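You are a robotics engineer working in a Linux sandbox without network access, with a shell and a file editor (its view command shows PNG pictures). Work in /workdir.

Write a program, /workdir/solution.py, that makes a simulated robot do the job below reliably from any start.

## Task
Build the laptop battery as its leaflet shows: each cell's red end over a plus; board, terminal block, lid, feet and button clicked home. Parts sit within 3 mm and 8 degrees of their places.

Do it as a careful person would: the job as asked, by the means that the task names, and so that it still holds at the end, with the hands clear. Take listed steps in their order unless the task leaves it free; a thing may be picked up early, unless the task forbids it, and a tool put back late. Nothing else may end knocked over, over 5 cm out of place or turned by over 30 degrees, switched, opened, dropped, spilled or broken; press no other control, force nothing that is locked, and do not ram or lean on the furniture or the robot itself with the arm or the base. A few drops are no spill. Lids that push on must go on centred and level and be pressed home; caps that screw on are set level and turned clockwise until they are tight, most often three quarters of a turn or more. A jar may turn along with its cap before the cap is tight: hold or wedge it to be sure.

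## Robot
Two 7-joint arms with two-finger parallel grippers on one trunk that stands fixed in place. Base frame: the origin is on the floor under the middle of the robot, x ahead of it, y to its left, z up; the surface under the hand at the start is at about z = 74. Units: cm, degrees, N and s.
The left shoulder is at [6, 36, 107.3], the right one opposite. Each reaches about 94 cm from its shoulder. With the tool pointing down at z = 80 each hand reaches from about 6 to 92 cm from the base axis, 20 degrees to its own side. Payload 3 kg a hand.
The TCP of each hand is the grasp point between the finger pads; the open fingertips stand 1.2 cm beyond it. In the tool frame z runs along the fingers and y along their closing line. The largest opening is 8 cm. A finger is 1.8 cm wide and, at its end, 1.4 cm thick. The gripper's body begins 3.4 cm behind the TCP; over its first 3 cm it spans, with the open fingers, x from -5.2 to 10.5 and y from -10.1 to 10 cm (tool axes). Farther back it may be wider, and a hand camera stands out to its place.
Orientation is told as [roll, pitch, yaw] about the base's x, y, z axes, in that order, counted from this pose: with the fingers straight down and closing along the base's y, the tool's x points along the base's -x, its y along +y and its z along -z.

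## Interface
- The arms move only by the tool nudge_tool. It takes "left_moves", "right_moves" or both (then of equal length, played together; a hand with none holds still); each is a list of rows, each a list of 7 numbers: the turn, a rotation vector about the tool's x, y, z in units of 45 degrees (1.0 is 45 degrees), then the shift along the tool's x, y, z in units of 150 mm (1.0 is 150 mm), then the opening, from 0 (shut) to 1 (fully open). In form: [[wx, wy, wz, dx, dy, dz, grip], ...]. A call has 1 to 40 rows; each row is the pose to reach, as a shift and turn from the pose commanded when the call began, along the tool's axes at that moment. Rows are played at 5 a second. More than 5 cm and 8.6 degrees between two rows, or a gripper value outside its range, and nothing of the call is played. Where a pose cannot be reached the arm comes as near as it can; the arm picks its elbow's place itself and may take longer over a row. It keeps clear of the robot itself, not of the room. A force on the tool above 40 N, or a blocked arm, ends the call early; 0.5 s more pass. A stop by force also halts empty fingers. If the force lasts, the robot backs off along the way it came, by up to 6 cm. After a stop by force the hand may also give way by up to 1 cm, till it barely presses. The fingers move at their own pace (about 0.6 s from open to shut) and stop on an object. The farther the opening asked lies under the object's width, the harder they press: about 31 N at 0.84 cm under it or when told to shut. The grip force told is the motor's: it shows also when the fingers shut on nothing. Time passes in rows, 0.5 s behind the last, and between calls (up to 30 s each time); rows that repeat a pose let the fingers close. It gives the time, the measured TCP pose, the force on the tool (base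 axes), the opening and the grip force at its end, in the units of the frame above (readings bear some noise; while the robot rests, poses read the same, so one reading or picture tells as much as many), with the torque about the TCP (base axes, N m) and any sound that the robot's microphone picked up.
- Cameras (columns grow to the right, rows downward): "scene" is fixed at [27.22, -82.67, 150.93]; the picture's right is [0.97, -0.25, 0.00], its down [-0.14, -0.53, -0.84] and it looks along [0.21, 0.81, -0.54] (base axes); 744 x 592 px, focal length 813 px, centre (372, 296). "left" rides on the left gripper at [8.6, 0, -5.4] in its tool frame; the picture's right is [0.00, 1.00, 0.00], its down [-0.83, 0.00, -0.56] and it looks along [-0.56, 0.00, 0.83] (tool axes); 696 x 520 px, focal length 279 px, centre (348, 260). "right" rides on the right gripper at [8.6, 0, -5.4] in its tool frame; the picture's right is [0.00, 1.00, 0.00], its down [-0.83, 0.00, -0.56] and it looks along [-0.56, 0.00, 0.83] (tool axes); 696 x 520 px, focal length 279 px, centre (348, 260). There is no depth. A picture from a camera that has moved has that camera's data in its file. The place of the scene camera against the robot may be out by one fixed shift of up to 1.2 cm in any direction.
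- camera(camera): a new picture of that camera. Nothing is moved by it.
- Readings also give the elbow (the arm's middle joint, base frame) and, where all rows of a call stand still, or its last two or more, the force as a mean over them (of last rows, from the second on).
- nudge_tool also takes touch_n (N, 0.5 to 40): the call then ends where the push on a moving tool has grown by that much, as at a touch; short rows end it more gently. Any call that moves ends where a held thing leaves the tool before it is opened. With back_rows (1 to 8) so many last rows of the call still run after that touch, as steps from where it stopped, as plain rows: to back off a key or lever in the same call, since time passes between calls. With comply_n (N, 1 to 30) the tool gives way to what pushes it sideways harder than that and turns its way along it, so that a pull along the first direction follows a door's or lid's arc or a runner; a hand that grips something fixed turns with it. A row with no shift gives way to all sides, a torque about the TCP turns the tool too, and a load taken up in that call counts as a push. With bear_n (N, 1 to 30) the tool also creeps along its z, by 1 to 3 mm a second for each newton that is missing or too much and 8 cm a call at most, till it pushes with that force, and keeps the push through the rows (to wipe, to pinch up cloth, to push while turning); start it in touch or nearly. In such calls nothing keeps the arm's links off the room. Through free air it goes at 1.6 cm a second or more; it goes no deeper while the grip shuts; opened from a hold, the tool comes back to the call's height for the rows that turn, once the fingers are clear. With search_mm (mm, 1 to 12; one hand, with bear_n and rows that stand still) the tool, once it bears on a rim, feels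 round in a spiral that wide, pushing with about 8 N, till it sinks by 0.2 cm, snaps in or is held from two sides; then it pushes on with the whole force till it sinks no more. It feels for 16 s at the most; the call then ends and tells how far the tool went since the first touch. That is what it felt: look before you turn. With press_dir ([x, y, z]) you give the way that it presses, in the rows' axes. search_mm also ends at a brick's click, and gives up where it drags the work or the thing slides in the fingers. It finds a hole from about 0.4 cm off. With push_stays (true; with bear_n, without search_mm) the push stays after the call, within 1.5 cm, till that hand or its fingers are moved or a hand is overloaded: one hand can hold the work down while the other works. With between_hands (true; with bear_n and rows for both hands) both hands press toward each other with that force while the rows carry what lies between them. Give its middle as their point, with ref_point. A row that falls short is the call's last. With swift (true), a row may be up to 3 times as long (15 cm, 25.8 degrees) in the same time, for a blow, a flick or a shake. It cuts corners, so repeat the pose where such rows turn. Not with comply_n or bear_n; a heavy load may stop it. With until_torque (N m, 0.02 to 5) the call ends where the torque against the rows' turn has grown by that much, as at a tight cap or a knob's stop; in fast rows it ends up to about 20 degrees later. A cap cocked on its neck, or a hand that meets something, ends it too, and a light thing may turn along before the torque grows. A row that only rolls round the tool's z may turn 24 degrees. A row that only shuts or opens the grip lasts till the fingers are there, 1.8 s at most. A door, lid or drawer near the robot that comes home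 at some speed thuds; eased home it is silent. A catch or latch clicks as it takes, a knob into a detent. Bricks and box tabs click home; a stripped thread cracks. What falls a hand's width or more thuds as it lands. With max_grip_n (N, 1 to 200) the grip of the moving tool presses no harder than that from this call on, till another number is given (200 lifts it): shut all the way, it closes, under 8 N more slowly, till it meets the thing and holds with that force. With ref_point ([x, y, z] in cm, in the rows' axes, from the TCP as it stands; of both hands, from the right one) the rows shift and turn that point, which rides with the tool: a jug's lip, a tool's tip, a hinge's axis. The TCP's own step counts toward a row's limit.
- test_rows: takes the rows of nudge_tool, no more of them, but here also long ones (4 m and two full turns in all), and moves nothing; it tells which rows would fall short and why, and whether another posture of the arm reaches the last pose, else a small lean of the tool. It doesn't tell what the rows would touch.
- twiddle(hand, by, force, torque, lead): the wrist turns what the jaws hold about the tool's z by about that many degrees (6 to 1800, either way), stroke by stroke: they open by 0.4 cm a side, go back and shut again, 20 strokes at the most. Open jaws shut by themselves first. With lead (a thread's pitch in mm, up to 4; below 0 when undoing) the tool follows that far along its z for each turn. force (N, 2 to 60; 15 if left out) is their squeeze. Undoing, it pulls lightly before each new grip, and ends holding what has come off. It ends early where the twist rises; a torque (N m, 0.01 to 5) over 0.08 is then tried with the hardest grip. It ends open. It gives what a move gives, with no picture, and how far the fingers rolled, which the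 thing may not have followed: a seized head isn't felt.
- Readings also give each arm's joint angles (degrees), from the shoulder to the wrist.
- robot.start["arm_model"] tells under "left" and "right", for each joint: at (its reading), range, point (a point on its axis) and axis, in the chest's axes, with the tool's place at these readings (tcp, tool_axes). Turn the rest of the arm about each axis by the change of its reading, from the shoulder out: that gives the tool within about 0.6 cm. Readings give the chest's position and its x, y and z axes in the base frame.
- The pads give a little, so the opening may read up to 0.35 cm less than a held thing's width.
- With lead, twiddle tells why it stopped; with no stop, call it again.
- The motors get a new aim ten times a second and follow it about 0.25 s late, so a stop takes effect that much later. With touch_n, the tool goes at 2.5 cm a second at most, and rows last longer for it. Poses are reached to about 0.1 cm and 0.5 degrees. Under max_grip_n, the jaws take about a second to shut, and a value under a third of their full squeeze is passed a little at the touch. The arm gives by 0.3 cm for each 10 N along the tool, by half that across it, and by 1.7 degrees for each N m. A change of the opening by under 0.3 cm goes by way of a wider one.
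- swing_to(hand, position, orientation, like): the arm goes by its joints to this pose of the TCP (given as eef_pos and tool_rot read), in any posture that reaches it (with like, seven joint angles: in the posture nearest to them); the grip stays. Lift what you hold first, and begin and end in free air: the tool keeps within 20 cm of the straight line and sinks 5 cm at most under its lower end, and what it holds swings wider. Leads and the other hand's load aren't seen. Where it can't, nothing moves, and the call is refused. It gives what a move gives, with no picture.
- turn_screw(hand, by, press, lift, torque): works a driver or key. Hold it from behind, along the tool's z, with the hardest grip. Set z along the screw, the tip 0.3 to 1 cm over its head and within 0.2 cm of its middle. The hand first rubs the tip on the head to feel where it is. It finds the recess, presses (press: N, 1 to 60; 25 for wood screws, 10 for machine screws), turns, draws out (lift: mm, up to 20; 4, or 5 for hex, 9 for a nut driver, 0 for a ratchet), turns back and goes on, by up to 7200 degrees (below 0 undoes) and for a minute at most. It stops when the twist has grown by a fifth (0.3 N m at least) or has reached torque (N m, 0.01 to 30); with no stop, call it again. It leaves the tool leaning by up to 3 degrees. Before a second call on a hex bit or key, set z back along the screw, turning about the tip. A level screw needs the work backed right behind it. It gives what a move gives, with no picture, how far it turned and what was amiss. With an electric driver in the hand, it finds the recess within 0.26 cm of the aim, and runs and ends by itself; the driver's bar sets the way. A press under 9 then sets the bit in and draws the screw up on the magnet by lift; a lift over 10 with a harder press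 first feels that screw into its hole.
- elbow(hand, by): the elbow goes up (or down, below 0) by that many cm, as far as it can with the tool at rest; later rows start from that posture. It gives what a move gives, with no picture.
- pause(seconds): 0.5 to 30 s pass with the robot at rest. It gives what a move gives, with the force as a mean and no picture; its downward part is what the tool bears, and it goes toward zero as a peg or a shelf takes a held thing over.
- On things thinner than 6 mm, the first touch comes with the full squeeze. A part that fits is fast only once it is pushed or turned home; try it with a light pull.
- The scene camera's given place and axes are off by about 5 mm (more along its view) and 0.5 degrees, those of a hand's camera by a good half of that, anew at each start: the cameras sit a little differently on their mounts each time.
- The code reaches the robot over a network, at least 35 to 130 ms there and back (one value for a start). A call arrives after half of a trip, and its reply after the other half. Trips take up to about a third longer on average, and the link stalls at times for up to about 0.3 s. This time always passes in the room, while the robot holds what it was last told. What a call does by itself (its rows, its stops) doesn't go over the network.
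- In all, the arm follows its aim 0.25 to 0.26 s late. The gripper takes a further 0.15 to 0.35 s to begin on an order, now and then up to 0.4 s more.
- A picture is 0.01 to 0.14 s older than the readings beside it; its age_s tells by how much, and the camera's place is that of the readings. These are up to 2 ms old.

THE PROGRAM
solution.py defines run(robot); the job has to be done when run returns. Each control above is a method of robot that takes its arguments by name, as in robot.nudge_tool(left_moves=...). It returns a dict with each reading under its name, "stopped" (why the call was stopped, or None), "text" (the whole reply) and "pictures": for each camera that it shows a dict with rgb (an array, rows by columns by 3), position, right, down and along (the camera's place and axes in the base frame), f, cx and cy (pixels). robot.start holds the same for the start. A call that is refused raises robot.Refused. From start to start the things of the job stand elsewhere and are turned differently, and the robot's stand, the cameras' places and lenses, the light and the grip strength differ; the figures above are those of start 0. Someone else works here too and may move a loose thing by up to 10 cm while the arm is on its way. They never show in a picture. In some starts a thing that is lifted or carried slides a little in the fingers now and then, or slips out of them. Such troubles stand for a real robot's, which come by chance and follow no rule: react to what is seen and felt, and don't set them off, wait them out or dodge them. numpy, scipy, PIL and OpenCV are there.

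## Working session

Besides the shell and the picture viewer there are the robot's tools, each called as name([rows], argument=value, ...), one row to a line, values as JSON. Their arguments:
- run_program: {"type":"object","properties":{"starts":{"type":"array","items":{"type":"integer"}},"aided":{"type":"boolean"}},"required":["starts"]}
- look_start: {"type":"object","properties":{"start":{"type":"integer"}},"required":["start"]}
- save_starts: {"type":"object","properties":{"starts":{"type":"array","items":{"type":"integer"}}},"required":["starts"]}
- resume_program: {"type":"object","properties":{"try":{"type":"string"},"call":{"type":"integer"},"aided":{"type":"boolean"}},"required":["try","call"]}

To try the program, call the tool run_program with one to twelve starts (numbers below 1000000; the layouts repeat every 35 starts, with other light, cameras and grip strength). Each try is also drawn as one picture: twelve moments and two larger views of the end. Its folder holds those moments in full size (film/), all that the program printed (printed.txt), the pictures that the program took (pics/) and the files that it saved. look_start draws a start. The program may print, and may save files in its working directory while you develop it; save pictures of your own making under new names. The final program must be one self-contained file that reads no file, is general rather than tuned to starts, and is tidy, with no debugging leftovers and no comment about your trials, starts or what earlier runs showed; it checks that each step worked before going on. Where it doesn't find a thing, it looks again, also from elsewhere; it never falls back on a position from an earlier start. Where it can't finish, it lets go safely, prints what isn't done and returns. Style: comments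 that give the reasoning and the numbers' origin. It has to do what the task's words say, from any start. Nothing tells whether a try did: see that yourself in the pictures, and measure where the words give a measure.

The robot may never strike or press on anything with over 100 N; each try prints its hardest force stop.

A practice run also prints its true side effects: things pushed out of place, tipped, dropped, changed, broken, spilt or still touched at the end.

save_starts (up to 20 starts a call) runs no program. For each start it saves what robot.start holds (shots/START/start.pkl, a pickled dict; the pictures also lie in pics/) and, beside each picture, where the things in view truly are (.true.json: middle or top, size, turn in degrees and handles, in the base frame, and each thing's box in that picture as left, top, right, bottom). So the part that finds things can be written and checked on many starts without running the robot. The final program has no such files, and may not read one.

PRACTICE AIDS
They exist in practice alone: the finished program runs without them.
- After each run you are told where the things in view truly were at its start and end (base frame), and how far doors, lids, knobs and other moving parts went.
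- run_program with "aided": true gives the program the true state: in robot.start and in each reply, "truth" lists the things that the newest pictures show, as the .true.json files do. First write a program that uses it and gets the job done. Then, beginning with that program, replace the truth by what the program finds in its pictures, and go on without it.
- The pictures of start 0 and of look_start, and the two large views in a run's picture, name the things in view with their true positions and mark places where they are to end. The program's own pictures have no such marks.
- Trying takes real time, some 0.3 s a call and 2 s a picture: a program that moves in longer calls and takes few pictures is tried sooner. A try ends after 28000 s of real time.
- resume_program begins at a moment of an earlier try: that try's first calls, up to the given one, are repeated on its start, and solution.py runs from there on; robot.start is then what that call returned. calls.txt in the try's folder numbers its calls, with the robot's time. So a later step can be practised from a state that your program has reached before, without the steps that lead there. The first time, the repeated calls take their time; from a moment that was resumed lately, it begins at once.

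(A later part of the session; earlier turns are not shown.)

```bash
cd /workdir && ./mk && wc -l dev/src/*.py solution.py && ./lg 020 48 340 400 200
```

```text
   116 dev/src/10_geometry.py
   181 dev/src/20_kinds.py
   217 dev/src/30_arm.py
   133 dev/src/40_views.py
    87 dev/src/50_tray.py
   144 dev/src/60_fitting.py
   157 dev/src/65_search.py
   264 dev/src/70_bench.py
   374 dev/src/80_planner.py
   170 dev/src/85_hand.py
   310 dev/src/90_job.py
  2208 solution.py
  4361 total
HELD board [ 0.06 -0.02  1.34] [ 0.    0.   -0.    0.02 -0.21  0.02] 0.75 wide [ 0.02  0.   -0.01  0.02 -0.32  0.03] 0.75
  . 341 t578 T8.0 [48.64 5.04 78.23] [0.0 -0.4 -90.5] F [-0.8 -0.4 0.3] w 4.32   | board [ 0.1 -0.   1.3] tilt 0
  . 342 t579  [48.69 4.96 78.34] [0.0 -0.4 -90.4] F [-0.2 0.1 -0.1] w 4.32   | board [0.  0.  1.3] tilt 0
  . 343 t580  [48.76 5.01 78.24] [0.0 -0.4 -90.0] F [0.2 1.0 0.1] w 4.32   | board [-0.   0.   1.3] tilt 0
  . 344 t582 T4.0 [48.77 5.12 77.89] [0.0 -0.4 -90.0] F [-0.4 1.3 0.0] w 4.32 TOUCH| board [-0.   0.   1.3] tilt 0
LOWERED board 0.61 0
  . 345 t583  [48.7 5.1 80.22] [0.0 -0.4 -89.9] F [0.1 0.3 0.5] w 4.32   | board [0.  0.  1.3] tilt 0
HELD board [ 0.06 -0.02  1.34] [-0.01  0.    0.    0.04  0.37  0.01] 0.74 wide [-0.01  0.    0.    0.03  0.36  0.01] 0.75
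  . 347 t585 T8.0 [48.8 5.17 78.34] [-0.2 0.1 -90.5] F [0.3 0.2 -0.3] w 4.32   | board [0.  0.  1.3] tilt 0
  . 348 t586  [48.75 5.29 78.32] [-0.2 0.1 -89.9] F [0.6 0.4 0.8] w 4.32   | board [0.  0.1 1.3] tilt 0
  . 349 t587  [48.69 5.14 78.21] [-0.2 0.1 -89.9] F [-0.2 -0.7 -0.2] w 4.32   | board [0.1 0.  1.3] tilt 0
  . 350 t588  [48.69 5.15 78.22] [0.0 -0.4 -90.4] F [-0.5 0.2 -0.4] w 4.32   | board [0.1 0.  1.3] tilt 0
  . 351 t589  [48.7 5.16 78.34] [-0.2 0.1 -90.4] F [1.1 0.6 -0.6] w 4.32   | board [0.  0.  1.3] tilt 0
  . 352 t590  [48.79 5.2 78.34] [-0.2 0.1 -89.9] F [-0.1 -0.7 -0.5] w 4.32   | board [-0.   0.   1.3] tilt 0
  . 353 t592 T4.0 [48.76 5.25 77.92] [-0.2 0.0 -90.0] F [0.8 -1.4 1.1] w 4.32 TOUCH| board [0.  0.  1.3] tilt 0
LOWERED board 0.64 0
  . 354 t593  [48.69 5.32 80.33] [-0.2 0.1 -89.9] F [0.1 -0.2 0.1] w 4.32   | board [0.1 0.  1.3] tilt 0
HELD board [ 0.06 -0.02  1.33] [-0.01  0.    0.    0.02  0.13  0.  ] 0.73 wide [-0.01  0.    0.    0.02  0.1   0.02] 0.73
  . 356 t595 T8.0 [48.86 5.09 78.25] [0.2 0.3 -90.4] F [-1.0 0.1 -0.2] w 4.32   | board [0.  0.  1.4] tilt 0
  . 357 t596  [48.86 5.08 78.26] [0.2 0.3 -90.4] F [0.2 0.2 -0.6] w 4.32   | board [0.  0.  1.4] tilt 0
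  . 358 t597  [48.86 5.08 78.26] [-0.3 0.1 -89.9] F [-0.5 -0.1 0.4] w 4.32   | board [0.  0.  1.4] tilt 0
  . 359 t598  [48.87 5.09 78.26] [-0.2 0.1 -89.9] F [0.5 1.0 0.2] w 4.32   | board [0.  0.  1.4] tilt 0
  . 360 t599  [48.82 5.18 78.27] [0.0 -0.4 -90.4] F [-0.1 0.0 0.0] w 4.32   | board [ 0.  -0.   1.4] tilt 0
  . 361 t600  [48.82 5.17 78.27] [0.2 0.3 -90.4] F [-0.4 -0.6 0.6] w 4.32   | board [ 0.  -0.   1.4] tilt 0
  . 362 t602 T4.0 [48.81 5.09 77.87] [0.2 0.3 -90.4] F [-0.8 0.6 0.8] w 4.32 TOUCH| board [ 0.  -0.   1.3] tilt 0
LOWERED board 0.6 0
  . 363 t603  [48.75 5.16 80.32] [0.0 0.2 -90.1] F [-0.1 0.1 -0.2] w 4.32   | board [0.  0.  1.3] tilt 0
HELD board [ 0.06 -0.02  1.34] [ 0.02  0.   -0.01 -0.02 -0.84  0.05] 0.72 wide [ 0.03 -0.   -0.01 -0.01 -0.76  0.04] 0.72
  . 365 t605 T8.0 [48.65 5.07 78.33] [-0.1 -0.9 -90.0] F [-0.4 -0.2 0.0] w 4.32   | board [ 0.1 -0.   1.3] tilt 1
  . 366 t606  [48.61 5.16 78.32] [-0.1 -0.9 -90.0] F [-0.1 0.3 0.1] w 4.32   | board [ 0.1 -0.   1.3] tilt 1
  . 367 t608 T4.0 [48.65 5.13 77.89] [-0.1 -0.9 -90.1] F [0.4 -1.0 -0.4] w 4.32 TOUCH| board [-0.   0.1  1.3] tilt 1
LOWERED board 0.61 0
  . 368 t609  [48.65 5.08 80.26] [-0.2 -0.5 -90.1] F [0.2 0.1 -0.7] w 4.32   | board [0.  0.1 1.4] tilt 1
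HELD board [ 0.06 -0.02  1.34] [-0.02 -0.    0.01  0.03  0.79  0.02] 0.75 wide [-0.03 -0.    0.02  0.01  0.85  0.03] 0.75
  . 370 t611 T8.0 [48.67 4.97 78.26] [-0.4 0.0 -90.0] F [-0.3 0.6 -0.1] w 4.32   | board [0.  0.  1.4] tilt 0
  . 371 t612  [48.75 4.86 78.24] [-0.2 0.1 -90.4] F [-0.5 -0.1 -0.4] w 4.32   | board [ 0.  -0.   1.3] tilt 0
  . 372 t613  [48.77 4.87 78.34] [-0.2 0.1 -90.4] F [-0.4 -1.2 0.4] w 4.32   | board [ 0.  -0.1  1.3] tilt 0
  . 373 t614  [48.76 4.86 78.24] [-0.2 0.1 -90.4] F [0.5 -0.3 0.0] w 4.32   | board [ 0.  -0.1  1.3] tilt 0
  . 374 t615  [48.7 4.96 78.35] [-0.2 0.1 -89.9] F [-0.3 -1.2 -0.3] w 4.32   | board [0.  0.  1.4] tilt 0
  . 375 t616  [48.72 4.87 78.23] [-0.2 0.1 -89.9] F [-0.1 0.5 0.0] w 4.32   | board [ 0.  -0.   1.3] tilt 0
  . 376 t618 T4.0 [48.73 5.0 77.98] [-0.2 0.1 -90.3] F [-0.5 0.3 -0.2] w 4.32 TOUCH| board [-0.  -0.   1.4] tilt 0
LOWERED board 0.7 0
  . 377 t619  [48.61 4.94 80.2] [-0.2 0.1 -90.3] F [0.0 0.1 0.2] w 4.32   | board [ 0.1 -0.   1.3] tilt 0
HELD board [ 0.07 -0.02  1.32] [-0.02  0.    0.01 -0.01  0.2   0.04] 0.72 wide [-0.01  0.    0.    0.03  0.18  0.02] 0.74
  . 379 t621 T8.0 [48.79 5.31 78.25] [0.2 0.3 -90.4] F [0.9 0.4 -0.2] w 4.32   | board [-0.   0.   1.3] tilt 0
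  . 380 t622  [48.78 5.31 78.25] [0.2 0.3 -90.3] F [1.0 0.0 -0.1] w 4.32   | board [-0.   0.   1.3] tilt 0
  . 381 t623  [48.78 5.3 78.24] [-0.3 0.1 -90.3] F [-0.8 0.1 -0.3] w 4.32   | board [-0.   0.   1.3] tilt 0
  . 382 t624  [48.77 5.31 78.37] [-0.2 0.1 -90.3] F [-0.3 0.4 0.3] w 4.32   | board [-0.   0.   1.4] tilt 0
  . 383 t625  [48.66 5.27 78.26] [0.2 0.3 -89.8] F [-0.5 -0.4 0.0] w 4.32   | board [0.  0.  1.4] tilt 0
  . 384 t626  [48.66 5.26 78.25] [0.2 0.3 -90.3] F [0.4 0.3 -0.2] w 4.32   | board [0.  0.  1.4] tilt 0
  . 385 t629 T4.0 [48.72 5.21 77.33] [-0.2 0.1 -90.3] F [0.6 -0.4 0.3] w 4.32 TOUCH{'heard': 'snap'} | board [-0.  -0.   1.3] tilt 0
LOWERED board 0.07 1
  . 386 t631  [48.77 5.32 77.34] [-0.3 0.3 -90.4] F [0.2 0.3 0.0] w 4.73   | board [-0.1 -0.1  1.3] tilt 0
  . 387 t632  [48.73 5.22 79.32] [-0.3 0.3 -90.3] F [-0.3 -0.5 -0.7] w 4.73   
THERE board False 1 1.0 [-0.1  -0.02  0.07  0.14  0.4  -0.06] 0.85 0.91 True
  . 389 t634  [48.76 5.17 79.32] [-0.3 0.3 -90.0] F [0.2 0.7 0.0] w 0.01   
  . 390 t637 T4.0 [48.7 5.2 78.13] [-0.3 0.3 -90.0] F [0.0 0.0 0.3] w 0.01 TOUCH| board [-0.   0.   2.1] tilt 0
FINGERTIP board 0.05 1
  . 391 t638  [48.71 5.22 79.33] [-0.3 0.3 -90.0] F [0.3 0.5 0.2] w 0.01   
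PLAN terminal block True 0.14 [  56.74   -4.87   76.47   -0.03    0.01    0.   -115.52] 3.6
  . 392 t640  [56.5 -4.78 79.26] [0.3 0.1 -115.7] F [-0.4 -0.5 -0.2] w 5.05   
THERE terminal block False 1 0.3 [-0.05  0.01 -0.03 -0.04  0.08 -0.26] 0.8 0.93 True
  . 394 t642 T8.0 [56.85 -4.99 78.2] [0.0 -0.3 -115.6] F [1.0 0.3 -0.8] w 5.05   
  . 395 t642  [56.8 -4.9 78.25] [0.0 -0.3 -115.6] F [-0.1 0.4 0.2] w 5.05   
  . 396 t644  [56.81 -4.9 78.13] [0.0 -0.3 -115.6] F [0.1 0.0 -0.3] w 5.05   
  . 397 t644  [56.76 -4.95 78.17] [0.3 0.1 -116.1] F [0.0 -0.5 0.0] w 5.05   
  . 398 t649 T4.0 [56.71 -4.96 76.5] [0.2 0.1 -115.6] F [-0.3 0.2 0.7] w 5.05   | block [ 0.  -0.   1.3] tilt 0
  . 399 t650  [56.7 -4.95 76.51] [0.2 0.1 -115.6] F [0.3 0.6 -0.2] w 3.51   | block [ 0.  -0.   1.3] tilt 0
  . 400 t652  [56.78 -4.97 80.56] [0.2 0.1 -115.6] F [0.5 -0.7 1.3] w 3.51   | block [ 0.1 -0.   1.3] tilt 0
```

```bash
cd /workdir && cat dev/src/90_job.py
```

```text
# ---------------------------------------------------------------------------
# Building
# ---------------------------------------------------------------------------

TOUCH = 4.0            # N; well above the force reading's noise of about 0.5 N
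PRESS = 26.0           # N; more than the catches need
HARD_PRESS = 35.0      # N; just under the robot's own stop at 40 N
HOME = 0.25            # the task allows a part 0.3 cm
# Aims beside a seat, as far apart as the chamfer of the board's slot takes in.
PROBES = ((0, 0), (0, 0), (0.1, 0), (-0.1, 0), (0, 0.1), (0, -0.1), (0.2, 0), (-0.2, 0))
STEPS_PER_SEAT = 20    # finding, drawing out and standing up a fallen part can take eight


class Builder(Scout):
    def __init__(self, robot):
        super().__init__(robot)
        self.held_width = 0.0
        self.origin = None         # where the part in the hand was picked up
        self.target = None         # the pose of the tool that the step is heading for
        self.mishap = None         # where something went wrong that has not been looked into yet
        self.pressed = set()       # seats pressed in vain since the last pick
        self.catches = 0           # the count of catches that held before this part
        self.searches = 0          # in a row, for a part that is needed now

    @property
    def clicked(self):
        return self.arm.catches > self.catches

    @property
    def holding(self):
        return self.held is not None and abs(self.arm.width - self.held_width) < min(0.3, 0.75 * self.held_width)

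    def check_hold(self):
        if self.held and not self.holding:
            raise Setback(f"the {self.held.kind.name} is not in the fingers")

    def head_for(self, tool):
        self.target = tool
        if not self.travel(self.planner.hover(tool, load_of(tool, self.held)), tool):
            raise Setback("there is no free way")
        self.check_hold()

    def approach(self, goal):
        if self.arm.move(goal, step=0.5, rest=1, touch_n=2 * TOUCH):
            self.check_hold()
            raise Setback("something is in the way")

    def lower(self, goal, beyond, force=TOUCH):
        """Go down to beyond the goal, or till the push is this hard; return the height left."""
        self.arm.move(shift(z=-beyond) @ goal, step=0.15 if force > TOUCH else 0.1, touch_n=force)
        self.check_hold()
        return self.arm.pose[2, 3] - goal[2, 3]

    def release(self, spare):
        self.arm.set_opening(self.arm.width + spare)
        self.held = self.target = None
        self.rise()

    def pick(self, part, grip):
        arm = self.arm
        tool = part.pose @ grip.tool
        along_pads = unit(UP - tool[:3, 1] * tool[2, 1])
        above = shift(*along_pads * (0.6 + part.kind.bite)) @ tool
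        self.approach(above)
        arm.settle(above, 0.08)
        thin = part.kind.extent(part.pose) < 0.3  # then the fingertips feel for what it lies on
        if self.lower(tool, 0.2 if thin else 0.0, TOUCH / 2 if thin else TOUCH) > 0.3:
            raise Setback(f"the fingers met something beside the {part.kind.name}")
        arm.set_opening(0.0)
        self.bench.loose.remove(part)
        self.held, self.held_width = Part(part.kind, grip.pinched(inv(arm.pose) @ part.pose)), grip.width
        self.check_hold()
        self.held_width, self.origin = arm.width, part.pose
        self.pressed.clear()
        self.rise()
        self.catches = arm.catches

    def measure_held(self, view):
        """See how the part lies in the fingers now. Only a clearly better fit shows a big slide."""
        held = self.held
        pose = view.tool @ held.pose
        pivot = 5.0 if held.kind is BOARD else 1.5  # the pads have only the board's thin ends
        seen = fit(held.kind, pose, [view], held_slack(held, 0.08, pivot))
        slid = fit(held.kind, pose, [view], held_slack(held, 0.36, 10.0), reaches=(24, 12, 8, 5))
        dbg('HELD', held.kind.name, place_of(inv(view.tool) @ seen.pose), difference(inv(held.pose), inv(seen.pose) @ view.tool), seen.support, 'wide', difference(inv(held.pose), inv(slid.pose) @ view.tool), slid.support)
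        if slid.support > seen.support + 0.16:
            seen = slid
        if seen.support > LIKELY:
            held.pose = inv(view.tool) @ seen.pose

    def measure_lid(self, view):
        """Pressing the lid on can shift the battery by the jig's play of 0.1 cm each way."""
        pose = self.bench.built[LID_SEAT].pose
        seen = fit(LID, pose, [view], lying_slack(LID, pose, 0.06, 0.01, 0, 0.2), load_of(view.tool, self.held), (8, 5))
        dbg('HOST', difference(pose, seen.pose), seen.support)
        trusted = seen.support > LIKELY and norm(seen.place - place_of(pose)) < 0.18
        self.bench.hosts[LID] = seen.pose if trusted else pose

    def insert(self, seat, twin, aside):
        """Bring the held part down into its seat, aiming this far aside; return whether it went in."""
        arm, view = self.arm, self.look()
        self.measure_held(view)
        if seat.host is LID:
            self.measure_lid(view)
        tool = self.bench.seat_pose(seat) @ shift(*aside) @ twin @ inv(self.held.pose)
        drop = self.planner.drop_at(seat, tool)
        tool = shift(z=drop) @ tool
        if not self.planner.airy(tool, arm.width, margin=0.0):
            raise Setback(f"the {seat.kind.name} has turned too far in the fingers")
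        above = shift(z=seat.entry + 0.25) @ tool
        self.approach(above)
        arm.settle(above)
        left = self.lower(tool, 0.15)
        dbg('LOWERED', seat.kind.name, left, arm.catches)
        # On a rim, feel for the way in; but the board would only tip over in the fingers.
        if left > HOME and not self.clicked and seat.kind is not BOARD:
            arm.play([arm.aim] * 8, bear_n=8, search_mm=3, press_dir=arm.downward)
            self.check_hold()
            left = arm.pose[2, 3] - tool[2, 3]
            dbg('SEARCHED', left, arm.catches)
        if left > HOME + 0.1 and not self.clicked:
            return False
        if seat.click and not self.clicked:
            self.lower(arm.aim, 1.8, PRESS)
            dbg('PRESSED', place_of(arm.pose) - place_of(tool), arm.catches)
            # Without a click it may have sunk into a gap beside its socket, the thin board most easily.
            astray = norm((place_of(arm.pose) - place_of(tool))[:2]) > 0.2 or (seat.kind is BOARD and not drop)
            return self.clicked or not astray
        return True

    def press(self, seat, force):
        """Push on the part's top with the shut fingertips; return how far too high it stands."""
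        pose = self.bench.seat_pose(seat)
        top = carry(pose, (0, 0, seat.kind.half[2] + TIP))
        tools = [tool_pose(top, yaw_of(pose) + yaw) for yaw in (0, 180, 90, -90)]
        tools[:2] = sorted(tools[:2], key=lambda tool: self.planner.effort(self.arm.aim, tool))
        tool = next((tool for tool in tools if self.planner.airy(tool, 0)), None)
        if tool is None:
            raise Setback(f"the hand has no room over the {seat.kind.name}")
        self.arm.opening = 0.0
        self.head_for(tool)
        left = self.lower(tool, 0.4 + force / 25, force)  # the arm gives 0.3 cm for each 10 N
        dbg('FINGERTIP', seat.kind.name, left, self.arm.catches)
        self.target = None
        self.rise()
        return left

    def press_home(self, seat, pose):
        """Press the part down; it is built in once it has clicked and stands at its right height."""
        left = self.press(seat, PRESS if seat.click and not self.clicked else TOUCH)
        if seat.click and not self.clicked:
            left = self.press(seat, HARD_PRESS)
        if abs(left) > HOME or (seat.click and not self.clicked):
            self.pressed.add(seat)
            raise Setback(f"the {seat.kind.name} is not home")
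        self.bench.built[seat], self.catches = Part(seat.kind, pose), self.arm.catches
        if seat.kind is LID:
            self.bench.hosts[LID] = pose

    def build_in(self, seat, goal):
        twin = inv(self.bench.seat_pose(seat)) @ goal
        # The lid can rest on the tray, where it is easier to grip well than where it came from.
        for aside in PROBES if seat.kind is BOARD else PROBES[:3]:
            if self.insert(seat, twin, aside) or seat.kind is LID:
                break
            self.rise()
        else:
            raise Setback(f"the {seat.kind.name} does not go in")
        self.release(0.45)
        part = Part(seat.kind, self.bench.seat_pose(seat) @ twin)
        if not self.bench.still_there(part, [self.look()], lean=1.0, up=0.1):
            raise Setback(f"the {seat.kind.name} is not seen in its place")
        self.press_home(seat, part.pose)

    def set_down(self, goal):
        self.lower(goal @ inv(self.held.pose), 0.3, TOUCH / 2)
        part = Part(self.held.kind, levelled(self.arm.pose @ self.held.pose))
        self.release(0.8)
        self.rise(2.0)
        self.examine(part)

    def draw_out(self, plan):
        arm = self.arm
        if abs(self.lower(plan.part.pose @ plan.grip.tool, 0.5)) > 0.4:
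            raise Setback(f"the fingertips did not come down on the {plan.part.kind.name}")
        self.bench.loose.remove(plan.part)
        arm.move(plan.goal @ inv(plan.part.pose) @ arm.aim, step=0.5, bear_n=TOUCH, press_dir=arm.downward)
        self.target = None
        self.rise(2.0)
        self.search(place_of(arm.pose))  # it may have come only part of the way

    def plan(self, seat):
        """The easiest move towards filling this seat; what lies on the jig has to go first."""
        bench, planner = self.bench, self.planner
        in_the_way = list(filter(bench.on_jig, bench.loose))
        mine = [part for part in bench.loose if part.kind is seat.kind]
        ways = (planner.to_seat, planner.to_table, planner.drawn_out)
        for parts, way in itertools.product((in_the_way, mine), ways):
            plans = [way(part, seat, bench.things(but=[part])) for part in parts
                     if part in mine or way != planner.to_seat]
            if any(plans):
                return min(filter(None, plans), key=lambda plan: plan.cost)
        if planner.shunned:
            planner.shunned.clear()
            return self.plan(seat)
        bench.loose.remove(mine[0])  # a new look may show it otherwise
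        self.mishap = mine[0].place
        raise Setback(f"there is no way to grip a {seat.kind.name}")

    def step(self, seat):
        """One move of a part: into this seat, or to where that becomes possible."""
        arm, bench = self.arm, self.bench
        mine = [part for part in bench.loose if part.kind is seat.kind]
        self.searches = 0 if mine else self.searches + 1
        if not mine:
            return self.search(place_of(arm.pose))
        for part in mine:
            found = bench.seat_under(part)
            if found and found[0] not in self.pressed:
                bench.loose.remove(part)
                self.catches = min(self.catches, sum(built.click for built in bench.built))
                return self.press_home(*found)
        plan = self.plan(seat)
        dbg('PLAN', plan.part.kind.name, bool(plan.seat), plan.cost, arm.coordinates(plan.part.pose @ plan.grip.tool), plan.grip.width)
        arm.opening = plan.grip.opening
        self.head_for(plan.part.pose @ plan.grip.tool)
        seen = bench.still_there(plan.part, [self.look()])
        if seen is None:
            bench.loose.remove(plan.part)
            raise Setback(f"the {plan.part.kind.name} is no longer where it was")
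        plan.part.pose = seen.pose
        if plan.grip.closing is None:
            return self.draw_out(plan)
        self.pick(plan.part, plan.grip)
        self.head_for(plan.goal @ inv(self.held.pose))
        return self.build_in(seat, plan.goal) if plan.seat else self.set_down(plan.goal)

    def inspect(self):
        """Look along the battery; return whether all that was built in and can be seen still is."""
        bench, count = self.bench, len(self.bench.built)
        clicking = [seat for seat in bench.built if seat.click]
        if self.arm.catches < len(clicking):  # one of them has popped out again
            for seat in filter(bench.uncovered, clicking):
                self.press(seat, PRESS)
        self.rise(2.0)
        bench.forget_moved([self.look_at(carry(bench.frame, (x, 0, 2)), 17 * UP) for x in (-9, 0, 9)])
        return len(bench.built) == count

    def let_go(self):
        """Put back what is in the hand; if that fails too, lower it till it touches and open there."""
        origin, self.origin = self.origin, None
        if self.holding and origin is not None:
            self.head_for(origin @ inv(self.held.pose))
            self.set_down(origin)
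        elif self.held and self.arm.width > 0.15:
            self.arm.move(shift(z=-8) @ self.arm.aim, step=0.4, touch_n=TOUCH)
            self.release(1.0)
        self.held = None
        self.rise(3.0)

    def recover(self):
        if self.target is not None and (self.holding or not self.held):
            self.planner.shunned.append(self.target)
        self.target = None
        self.let_go()
        self.search(self.mishap)
        self.mishap = None

    def build(self):
        """Fill the seats in the leaflet's order, with a last look before the lid goes on and at the end."""
        bench, steps = self.bench, []
        while True:
            seat = next((seat for seat in SEATS if seat not in bench.built), None)
            steps.append(seat)
            if steps.count(seat) > STEPS_PER_SEAT or self.searches > 2:
                return
            try:
                if self.mishap is not None:
                    self.recover()
                elif seat and (bench.covered or seat.kind is not LID):
                    self.step(seat)
                elif self.inspect():
                    bench.covered = True
                    if seat is None:
                        return
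            except (Setback, self.robot.Refused) as trouble:
                print(f"Looking again, as {trouble}.")
                if self.mishap is None:
                    self.mishap = place_of(self.arm.pose)

    def withdraw(self):
        self.origin = None
        self.let_go()
        self.arm.opening = FULL_OPENING
        if not self.travel(self.arm.first_pose):
            self.travel(tool_pose(self.planner.hub + 6 * UP))


def run(robot):
    builder = Builder(robot)
    try:
        builder.explore()
        dbg('STOCK', ' '.join('%s %.2f' % (p.kind.name[-5:], p.score) for p in builder.bench.loose))
        builder.build()
        builder.withdraw()
    except (Setback, robot.Refused) as trouble:
        print(f"Stopping, as {trouble}.")
    built = builder.bench.built if builder.bench else {}
    undone = [seat.kind.name for seat in SEATS if seat not in built]
    print(f"Not built in: {', '.join(undone)}." if undone else "The battery is built.")
```

```bash
cd /workdir && cat dev/src/10_geometry.py dev/src/20_kinds.py dev/src/30_arm.py
```

```text
import itertools
from dataclasses import dataclass, replace
from functools import cache, cached_property

import cv2
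import numpy as np
from numpy.linalg import inv, norm
from scipy.optimize import least_squares
from scipy.spatial.transform import Rotation


class Setback(Exception):
    """A step did not work; the caller looks again and tries anew."""


# ---------------------------------------------------------------------------
# Geometry. Poses are 4 x 4 matrices; lengths are in cm, angles in degrees.
# ---------------------------------------------------------------------------

UP = np.array([0.0, 0.0, 1.0])


def shift(x=0.0, y=0.0, z=0.0):
    pose = np.eye(4)
    pose[:3, 3] = x, y, z
    return pose


def turn(x=0.0, y=0.0, z=0.0):
    """The pose that turns by this rotation vector."""
    pose = np.eye(4)
    pose[:3, :3] = cv2.Rodrigues(np.radians([x, y, z]))[0]
    return pose


def nudged(pose, change):
    """The pose shifted by change[:3] and turned by change[3:], in its own axes."""
    return pose @ shift(*change[:3]) @ turn(*change[3:])


def difference(pose, other):
    """The change for which nudged(pose, change) gives other."""
    step = inv(pose) @ other
    return np.r_[step[:3, 3], Rotation.from_matrix(step[:3, :3]).as_rotvec(degrees=True)]


def place_of(pose):
    return pose[:3, 3]


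def yaw_of(pose):
    return np.degrees(np.arctan2(pose[1, 0], pose[0, 0]))


def carry(pose, points):
    """Points given in the pose's frame, told in the outer frame."""
    return np.asarray(points, float) @ pose[:3, :3].T + pose[:3, 3]


def unit(vectors):
    return vectors / np.maximum(norm(vectors, axis=-1, keepdims=True), 1e-9)


def angle_between(a, b):
    return np.degrees(np.arctan2(norm(np.cross(a, b)), np.dot(a, b)))


def swing(a, b):
    """The shortest rotation vector that takes direction a to direction b."""
    return unit(np.cross(a, b)) * angle_between(a, b)


QUARTER_TURNS = (turn(), turn(x=90), turn(x=-90), turn(y=90), turn(y=-90), turn(y=180))


def face_up(pose):
    """Which of the quarter turns brings the frame's z nearest to upright."""
    return int(np.argmax([(pose @ quarter)[2, 2] for quarter in QUARTER_TURNS]))


def levelled(pose):
    """The nearest pose that has an axis exactly upright."""
    place, top = place_of(pose), (pose @ QUARTER_TURNS[face_up(pose)])[:3, 2]
    return shift(*place) @ turn(*swing(top, UP)) @ shift(*-place) @ pose


def wrap(degrees):
    return (degrees + 180.0) % 360.0 - 180.0


def box(pose, x, y, z):
    """The box with these (low, high) spans in the pose's frame, as (middle pose, half sizes)."""
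    spans = np.array([x, y, z], float)
    return pose @ shift(*spans.mean(1)), abs(spans[:, 1] - spans[:, 0]) / 2


def corners(solid):
    middle, half = solid
    return carry(middle, np.array(list(itertools.product((-1, 1), repeat=3))) * half)


def gaps(these, those):
    """Gap between each of these boxes and each of those (below 0: overlap), by separating axes."""
    a, half_a = (np.array(column) for column in zip(*these))
    b, half_b = (np.array(column) for column in zip(*those))
    relative = inv(a)[:, None] @ b[None]
    axes_b = relative[..., :3, :3].swapaxes(-1, -2)
    axes_a = np.broadcast_to(np.eye(3), axes_b.shape)
    mixed = np.cross(axes_a[..., :, None, :], axes_b[..., None, :, :]).reshape(len(a), len(b), 9, 3)
    axes = unit(np.concatenate([axes_a, axes_b, mixed + 1e-7], axis=2))
    apart = abs(axes @ relative[..., :3, 3:])
    reach_a = abs(axes) @ half_a[:, None, :, None]
    reach_b = abs(axes @ relative[..., :3, :3]) @ half_b[None, :, :, None]
    return (apart - reach_a - reach_b).max(axis=(2, 3))


# ---------------------------------------------------------------------------
# What the things look like. Sizes and marks were measured in close pictures;
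# each frame sits at the thing's middle, with z up as it is built in.
# ---------------------------------------------------------------------------

# Tints: log(red / green) and log(blue / green), counted from those of the table top.
GREEN, RED, ORANGE = (-0.62, -0.12), (0.95, 0.0), (0.55, -0.55)
BLUE, PALE_BLUE, GREY, WHITE = (-0.3, 0.4), (-0.18, 0.25), (-0.07, 0.13), (-0.04, 0.06)

UPRIGHT = np.eye(4)
HALF_TURNS = (UPRIGHT, turn(z=180))
ALL_HALF_TURNS = HALF_TURNS + (turn(x=180), turn(y=180))
FLIPS = (UPRIGHT, turn(x=180))
TOPPLED = (turn(y=90), turn(y=-90))


def rectangle(x, y):
    return np.array([(x[0], y[0]), (x[1], y[0]), (x[1], y[1]), (x[0], y[1])], float)


def circle(radius):
    angles = np.linspace(0, 2 * np.pi, 32, endpoint=False)
    return radius * np.c_[np.cos(angles), np.sin(angles)]


def sides_of(outline, height):
    """Start, end and outward normal of each side of a counter-clockwise outline."""
    points = np.c_[outline, np.full(len(outline), height)]
    return [(a, b, unit(np.cross(b - a, UP))) for a, b in zip(points, np.roll(points, -1, 0))]


# An edge is (start, end, normal of one face, normal of the other, whether it shows as a line
# also where it is not part of the silhouette).
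def prism(outline, height):
    sides = sides_of(outline, -height / 2)
    edges = [(a, b, out, -UP, True) for a, b, out in sides]
    edges += [(a, b, out, UP, True) for a, b, out in sides_of(outline, height / 2)]
    return edges + [(a, a + height * UP, out, sides[i - 1][2], len(outline) == 4)
                    for i, (a, _, out) in enumerate(sides)]


def cuboid(x, y, z):
    return prism(rectangle((-x / 2, x / 2), (-y / 2, y / 2)), z)


def drawn(outline, height):
    """A mark on the upper face."""
    return [(a, b, UP, UP, True) for a, b, _ in sides_of(outline, height)]


def band(outline, height):
    """A line around the sides."""
    return [(a, b, out, out, True) for a, b, out in sides_of(outline, height)]


def turned(edges, *turns):
    return [(*carry(pose, edge[:4]), edge[4]) for pose in turns for edge in edges]


@dataclass(eq=False)
class Kind:
    name: str
    size: tuple
    tints: tuple
    edges: list                   # where pictures show them, which rounded corners and blur shift a little
    postures: tuple = (UPRIGHT,)  # how it can rest, the usual way first
    twins: tuple = HALF_TURNS     # turns after which it fits its place just as well
    axis: int = None              # the axis of a round thing
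    pinch: tuple = (1,)           # along which of its axes the fingers have room at its place
    bite: float = 0.0             # how far below its top the fingertips can reach there
    marked_face: int = 0          # 1 or -1 where only a mark on its top or bottom tells the two apart
    mark: float = 0.0             # the roughness halfway between a plain face and that one
    tinted_at: tuple = (-0.6, -0.2, 0.2, 0.6)  # shares of its half sizes where its tints are looked for

    @cached_property
    def half(self):
        return np.array(self.size) / 2

    @cached_property
    def dots(self):
        """Points along the edges: place, direction, the two faces' normals, whether always shown."""
        spacing = 0.14 + max(self.size) / 120
        dots = []
        for a, b, one, other, line in self.edges:
            count = max(1, round(norm(b - a) / spacing))
            dots += [(a + (b - a) * (i + 0.5) / count, unit(b - a), (one, other), line)
                     for i in range(count)]
        return [np.array(column) for column in zip(*dots)]

    @cached_property
    def core(self):
        """Points well inside it, which any view sees in its tints."""
        return np.array(list(itertools.product(self.tinted_at, repeat=3))) * self.half

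    def likeness(self, tones):
        """1 for its own tints, falling to 0; strong tints vary more with the light."""
        return np.max([np.exp(-0.5 * ((tones[..., 1:] - tint) ** 2).sum(-1)
                              / (0.05 + 0.3 * norm(tint)) ** 2) for tint in self.tints], axis=0)

    def extent(self, pose, direction=UP):
        """How far it reaches from its middle along this direction."""
        share = abs(direction @ pose[:3, :3]) * self.half
        if self.axis is None:
            return share.sum()
        return share[self.axis] + norm(np.delete(share, self.axis))


NICKEL = [(0.6, -2.25), (0.6, -1.15), (0.3, -1.15), (0.3, 1.15), (0.6, 1.15), (0.6, 2.25)]
NICKEL = np.r_[NICKEL, np.negative(NICKEL)]
LID_TOP = 0.63
LABEL = rectangle((-3.22, 6.02), (-2.12, 2.12))
TRAY_RIM = 1.93        # the tray's frame lies on the table, under the middle pair of pluses
CHIPS = [rectangle((-0.68, 0.17), (y - 0.5, y + 0.5)) for y in (-1.0, 1.0)]
GOLD_FINGERS = [rectangle((0.4, 0.88), (y - 0.11, y + 0.11)) for y in np.linspace(-1.8, 1.8, 10)]
BOARD_PRINT = turned([edge for mark in CHIPS + GOLD_FINGERS for edge in drawn(mark, 0.08)],
                     *(twin @ turn(y=90) for twin in HALF_TURNS))
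# Spans and top of the tray's floor, ribs, two sockets and walls, and of the jig's corners.
TRAY_BUILD = [((-13.6, 13.6), (-2.9, 2.9), 1.1), ((-13.6, 9.0), (-0.72, 0.72), 1.8),
              ((10.0, 10.7), (-2.5, 2.5), 1.7), ((11.66, 13.2), (-2.03, 2.03), 1.7),
              *(((-13.6, 13.6), (2.66 * side, 2.9 * side), TRAY_RIM) for side in (-1, 1)),
              *(((13.3 * end, 14.4 * end), (-3.6, 3.6), TRAY_RIM) for end in (-1, 1)),
              *(((11.6 * end, 14.4 * end), (2.9 * side, 3.6 * side), 1.8)
                for end in (-1, 1) for side in (-1, 1))]
PLUSES = np.array([(x, y, 1.12) for x in (-7.2, 0.0, 7.2) for y in (-1.7, 1.7)])
PLUS = np.concatenate([carry(turn(z=yaw), [(0.6, -0.17, 0), (0.6, 0.17, 0), (0.17, 0.17, 0)])
                       for yaw in (0, 90, 180, 270)])

PLATE = Kind("contact plate", (0.48, 5.2, 1.86), (WHITE,),
             cuboid(0.49, 5.17, 1.81) + turned(drawn(NICKEL, 0.24), *TOPPLED),
             (UPRIGHT, turn(y=90)), ALL_HALF_TURNS, pinch=(0, 1), bite=0.85)
CELL = Kind("cell", (6.5, 1.8, 1.8), (GREEN, RED),
            turned(prism(circle(0.905), 6.44) + band(circle(0.905), 2.17), turn(y=90)),
            twins=(UPRIGHT,), axis=0, bite=1.72)
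BOARD = Kind("board", (0.2, 4.4, 1.8), (GREEN,), cuboid(0.16, 4.38, 1.76) + BOARD_PRINT,
             (UPRIGHT, turn(y=90)), bite=0.75, tinted_at=(-0.8, 0.0, 0.8))
BLOCK = Kind("terminal block", (1.0, 3.6, 2.35), (BLUE,), cuboid(1.0, 3.6, 2.23),
             (UPRIGHT, turn(y=90), turn(x=90)), bite=1.1, marked_face=1, mark=0.1)
LID = Kind("lid", (27.2, 5.8, 1.26), (GREY,),
           cuboid(27.16, 5.78, 1.22) + drawn(LABEL, LID_TOP)
           + drawn(rectangle((-7.51, -4.89), (-0.82, 0.82)), 0.91)   # the button's socket
           + drawn(rectangle((-7.24, -5.16), (-0.54, 0.54)), 0.89)
           + drawn(rectangle((11.84, 12.97), (-1.88, 1.88)), 0.6),   # the window
           twins=(UPRIGHT,), bite=1.0)
SOCKET_AT, SOCKET_LENGTH = (-6.2, 0.0, LID_TOP), 2.62
FOOT = Kind("foot", (1.6, 1.6, 0.95), (GREY,), prism(circle(0.79), 0.92),
            (UPRIGHT, turn(y=90)), tuple(turn(z=yaw) for yaw in range(0, 360, 45)),
            axis=2, pinch=(0, 1), bite=0.65, marked_face=-1, mark=0.03)
BUTTON = Kind("button", (2.0, 1.0, 1.26), (ORANGE,), cuboid(2.0, 1.0, 1.18),
              (UPRIGHT, turn(x=90), turn(y=90)), pinch=(1, 0), bite=0.7, marked_face=1, mark=0.015)
TRAY = Kind("tray", (27.2, 5.8, 2 * TRAY_RIM), (GREY,),
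            drawn(rectangle((-13.56, 13.64), (-2.9, 2.9)), TRAY_RIM - 0.03)
            + drawn(rectangle((-13.29, 13.37), (-2.66, 2.66)), TRAY_RIM)
            + drawn(rectangle((11.66, 13.2), (-2.03, 2.03)), 1.68)   # the block's socket
            + [edge for plus in PLUSES for edge in drawn((PLUS + plus)[:, :2], plus[2])])
STAND = Kind("board stand", (20.0, 7.0, 0.5), (PALE_BLUE,), cuboid(19.9, 6.9, 0.5))
REST = Kind("cell rest", (8.4, 24.0, 0.4), (WHITE,), cuboid(8.4, 24.0, 0.4))
LEAFLET = Kind("leaflet", (42.0, 29.7, 0.3), (WHITE,), cuboid(42.0, 29.7, 0.3), (turn(x=60),))


@dataclass(eq=False)
class Seat:
    """Where a part belongs, in the frame of what it is built into."""
    kind: Kind
    host: Kind
    place: tuple
    entry: float           # how high above its place it first meets its neighbours
    fall: float = 0.03     # from how high above it the part finds the rest of the way alone
    click: bool = False


LID_SEAT = Seat(LID, TRAY, (0.04, 0, 2.63), 1.5, click=True)
# The leaflet's steps. A cell's frame has x towards its red end, and so towards its plus.
SEATS = [*(Seat(PLATE, TRAY, (x, 0, 2.03), 0.85) for x in (-12.97, -5.78, 1.4, 8.58)),
         *(Seat(CELL, TRAY, (x, y, 2.0), 1.9, 0.95) for x in (-9.4, -2.2, 5.0) for y in (1.67, -1.67)),
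         Seat(BOARD, TRAY, (10.36, 0, 2.0), 0.75, 0.45, click=True),
         Seat(BLOCK, TRAY, (12.44, 0, 2.28), 0.75, click=True),
         LID_SEAT,
         *(Seat(FOOT, LID, (x, 0, LID_TOP + 0.48), 0.6, click=True) for x in (-10.8, 8.4)),
         Seat(BUTTON, LID, (-6.2, 0, LID_TOP + 0.63), 0.35, click=True)]


# ---------------------------------------------------------------------------
# The arm. The kit lies before the left shoulder, so the left hand does the
# whole job and only one camera has to be calibrated.
# ---------------------------------------------------------------------------

FINGERS_DOWN = np.diag([-1.0, 1.0, -1.0, 1.0])  # the tool's axes at roll = pitch = yaw = 0
FULL_OPENING = 8.0
TIP = 1.24             # the fingertips touch the table with the TCP this high above it
FINGER_HALF = 0.9      # half a finger's width
PAD = np.array(list(itertools.product(np.linspace(-0.9, 0.9, 13), [0], np.linspace(-1, TIP, 15))))
CAMERA_AT = np.array([8.6, 0.0, -5.4])  # in the tool's frame, as the task gives it
WRIST_BACK = 20.7      # the wrist centre lies this far behind the TCP (from arm_model) ...
WRIST_ASIDE = 8.8      # ... and this far from the tool's axis
UPPER_ARM, FOREARM = 32.7, 39.3
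ROW_TURN = 7.5         # a row may turn by 8.6 degrees
ROWS_PER_CALL = 22     # keeps a call's whole turn under 180 degrees


def tool_pose(position, yaw=0.0, pitch=0.0):
    """Fingers down, turned by yaw, then tipped about the closing line (above 0: camera up)."""
    return shift(*position) @ turn(z=yaw) @ turn(y=pitch) @ FINGERS_DOWN


def tool_at(coordinates):
    """The pose that has this place, lean and yaw (see Arm.coordinates)."""
    return shift(*coordinates[:3]) @ turn(z=coordinates[6]) @ turn(*coordinates[3:6]) @ FINGERS_DOWN


def finger_boxes(tool, opening):
    """Both fingertips, then the wider finger roots."""
    half = opening / 2
    tips = [box(tool, (-FINGER_HALF, FINGER_HALF), (s * half, s * (half + 1.45)), (-1.3, TIP))
            for s in (-1, 1)]
    roots = [box(tool, (-1.05, 1.05), (s * (half + 0.6), s * (half + 2.7)), (-3.4, -1.1))
             for s in (-1, 1)]
    return tips + roots


def body_boxes(tool):
    """Gripper body, its side box, the camera and the last link, as the other hand saw them."""
    return [box(tool, (-2.3, 2.3), (-10.4, 10.4), (-13.0, -3.4)),
            box(tool, (-5.3, 0.0), (-1.8, 1.8), (-8.6, -4.6)),
            box(tool, (0.0, 11.2), (-1.5, 1.5), (-10.0, -5.1)),
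            box(tool, (-4.6, 4.6), (-4.6, 4.6), (-30.0, -11.0))]


class Arm:
    """One arm, moved to poses given in the base frame."""

    def __init__(self, robot, side):
        self.robot, self.side = robot, side
        self.reply = robot.start
        self.aim = self.pose
        self.opening = min(self.width, FULL_OPENING)
        self.catches = 0           # how many were heard to snap in, less those that popped out again
        model = robot.start["arm_model"][side]
        self.hinges = np.add(robot.start["chest position"], model["point"])
        self.axes, self.ranges = unit(np.array(model["axis"], float)), np.array(model["range"])
        self.first_joints, self.first_pose = self.joints, self.pose
        self.shoulder = self.hinges[0]

    def reading(self, name):
        return np.array(self.reply[f"{self.side}_{name}"], float)

    @property
    def pose(self):
        roll, pitch, yaw = self.reading("tool_rot")
        return (shift(*self.reading("eef_pos")) @ turn(z=yaw) @ turn(y=pitch) @ turn(x=roll)
                @ FINGERS_DOWN)

    @property
    def joints(self):
        return self.reading("joint angles")

    @property
    def width(self):
        return float(self.reading("width"))

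    @property
    def downward(self):
        """Straight down, in the axes that rows are given in."""
        return (-self.aim[2, :3]).tolist()

    def bearing(self, position):
        x, y = (position - self.shoulder)[:2]
        return np.degrees(np.arctan2(y, x))

    def coordinates(self, tool):
        """Place, lean and yaw. The lean turns along with the yaw, so that a load stays level,
        and the yaw is counted so that no turn crosses the last joint's stop."""
        lean = swing(-UP, tool[:3, 2])
        yaw = yaw_of(turn(*-lean) @ tool @ FINGERS_DOWN)
        middle = self.bearing(place_of(tool)) - 45  # that joint runs from -209 to 119
        return np.r_[place_of(tool), carry(turn(z=-yaw), lean), middle + wrap(yaw - middle)]

    def wrist(self, tool):
        """Frame at the wrist centre: z along the tool, x towards the shoulder."""
        along = tool[:3, 2]
        behind = place_of(tool) - WRIST_BACK * along
        level = unit((self.shoulder - behind) * [1, 1, 0])
        inward = unit(level - along * (level @ along))
        frame = shift(*(behind + WRIST_ASIDE * inward))
        frame[:3, :3] = np.c_[inward, np.cross(along, inward), along]
        return frame

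    def bend(self, wrist):
        """The angle from the forearm to the tool, with the elbow up; below 0 if out of reach."""
        home = self.shoulder - place_of(wrist)
        span = norm(home)
        if not 24.0 < span < UPPER_ARM + FOREARM - 1.3:
            return -1.0
        rise = np.arcsin(home[2] / span) + np.arccos(
            (span ** 2 + FOREARM ** 2 - UPPER_ARM ** 2) / (2 * span * FOREARM))
        to_elbow = unit(home * [1, 1, 0]) * np.cos(rise) + UP * np.sin(rise)
        return np.degrees(np.arctan2(to_elbow @ wrist[:3, 0], -to_elbow @ wrist[:3, 2]))

    def twist(self, tool):
        """How far the last joint is from the middle of its range."""
        return self.coordinates(tool)[6] - self.bearing(place_of(tool)) + 45

    def reaches(self, tool):
        """A quick check that elbow, wrist and last joint stay some degrees inside their ranges."""
        return self.bend(self.wrist(tool)) > 0 and abs(self.twist(tool)) < 148

    def strained(self, tool):
        return self.bend(self.wrist(tool)) < 30 or abs(self.twist(tool)) > 100

    def wrist_box(self, tool):
        """A nearly straight wrist may swing out to either side of the tool."""
        wrist = self.wrist(tool)
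        half = 6 + WRIST_ASIDE * (1 - ramp(self.bend(wrist), 15, 40))
        return box(wrist, (-9, 6), (-half, half), (-9, 6))

    def chain(self, joints):
        """The tool's pose and each joint's place and axis, at these joint angles."""
        pose, hinges, axes = np.eye(4), [], []
        for hinge, axis, change in zip(self.hinges, self.axes, joints - self.first_joints):
            hinges.append(carry(pose, hinge))
            axes.append(pose[:3, :3] @ axis)
            pose = pose @ shift(*hinge) @ turn(*axis * change) @ shift(*-hinge)
        return pose @ self.first_pose, np.array(hinges), np.array(axes)

    def towards(self, joints, tool, free=1.0):
        """The joints after a short move to this pose: the robot turns them as little as it can."""
        pose, hinges, axes = self.chain(joints)
        miss = difference(pose, tool).reshape(2, 3) @ pose[:3, :3].T
        slope = np.c_[np.radians(np.cross(axes, place_of(pose) - hinges)), axes].T * free
        return joints + slope.T @ np.linalg.solve(slope @ slope.T + 1e-4 * np.eye(6), miss.ravel())

    def posture(self, tool, swivel):
        """Joint angles for a pose with the fingers down; a swivel below 0 swings the elbow inward."""
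        joints = np.array([-self.bearing(place_of(tool)), 20, 0, 130, 0, 30, self.twist(tool) - 45])
        for share in np.clip(np.linspace(-0.5, 1.3, 19), 0, 1):
            joints[2] = share * swivel
            joints = self.towards(joints, tool, free=np.arange(7) != 2)
        return joints

    def take_posture(self, joints):
        """Swing towards these joint angles, 1 cm higher. The robot takes the nearest of a few
        postures, and at another place it has other ones to choose from."""
        self.reply = self.robot.swing_to(hand=self.side, position=(self.reading("eef_pos") + UP).tolist(),
                                         orientation=self.reading("tool_rot").tolist(), like=joints.tolist())
        self.aim = self.pose

    def line(self, start, goal, step):
        """Evenly spaced poses from start (left out) to goal."""
        a, b = self.coordinates(start), self.coordinates(goal)
        count = int(max(norm(b[:3] - a[:3]) / step, norm(b[3:] - a[3:]) / ROW_TURN)) + 1
        return [tool_at(c) for c in np.linspace(a, b, count + 1)[1:]]

    def path(self, way):
        """Poses close enough together to check a way by."""
        return (tool for a, b in zip(way, way[1:]) for tool in self.line(a, b, 2.5))

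    def rows(self, poses):
        changes = [difference(self.aim, pose) for pose in poses]
        rows = [np.r_[c[3:] / 45, c[:3] / 15, self.opening / FULL_OPENING] for c in changes]
        return {f"{self.side}_moves": np.array(rows).tolist()}

    def play(self, poses, trust=0.4, **options):
        """Play one call and return why it stopped early, if it did.

        Rows count from the commanded pose, which is not reported. Our estimate of it is
        drawn towards each reading by `trust`, which also works off what friction leaves.
        """
        self.reply = self.robot.nudge_tool(**self.rows(poses), **options)
        heard = str(self.reply.get("heard"))
        self.catches += heard.count("snap") - heard.count("pop")
        miss = difference(poses[-1], self.pose)
        on_course = norm(miss[:3]) < 0.2 and norm(miss[3:]) < 0.8 and not self.reply["stopped"]
        self.aim = nudged(poses[-1], miss * (trust if on_course else 1.0))
        return self.reply["stopped"]

    def move(self, goal, step=4.0, rest=0, **options):
        """Go straight to goal and rest there for some rows; return why it stopped, if it did."""
        poses = self.line(self.aim, goal, step)
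        while len(poses) > ROWS_PER_CALL:
            stopped = self.play(poses[:ROWS_PER_CALL - 4], **options)
            if stopped or norm(difference(poses[ROWS_PER_CALL - 5], self.pose)[:3]) > 2.0:
                return stopped or "fell short"
            poses = self.line(self.aim, goal, step)
        return self.play(poses + [goal] * rest, **options)

    def settle(self, goal, within=0.04):
        """Repeat a pose until the reading agrees with it; one move leaves about 0.1 cm."""
        for _ in range(5):
            miss = difference(goal, self.pose)
            if norm(miss[:2]) < within and abs(miss[2]) < 2 * within and norm(miss[3:]) < 8 * within:
                return
            if self.move(goal, rest=1, trust=0.6):
                raise Setback("the hand met something")

    def set_opening(self, opening, **options):
        self.opening = float(np.clip(opening, 0.0, FULL_OPENING))
        return self.play([self.aim] * 3, trust=0.0, **options)
```

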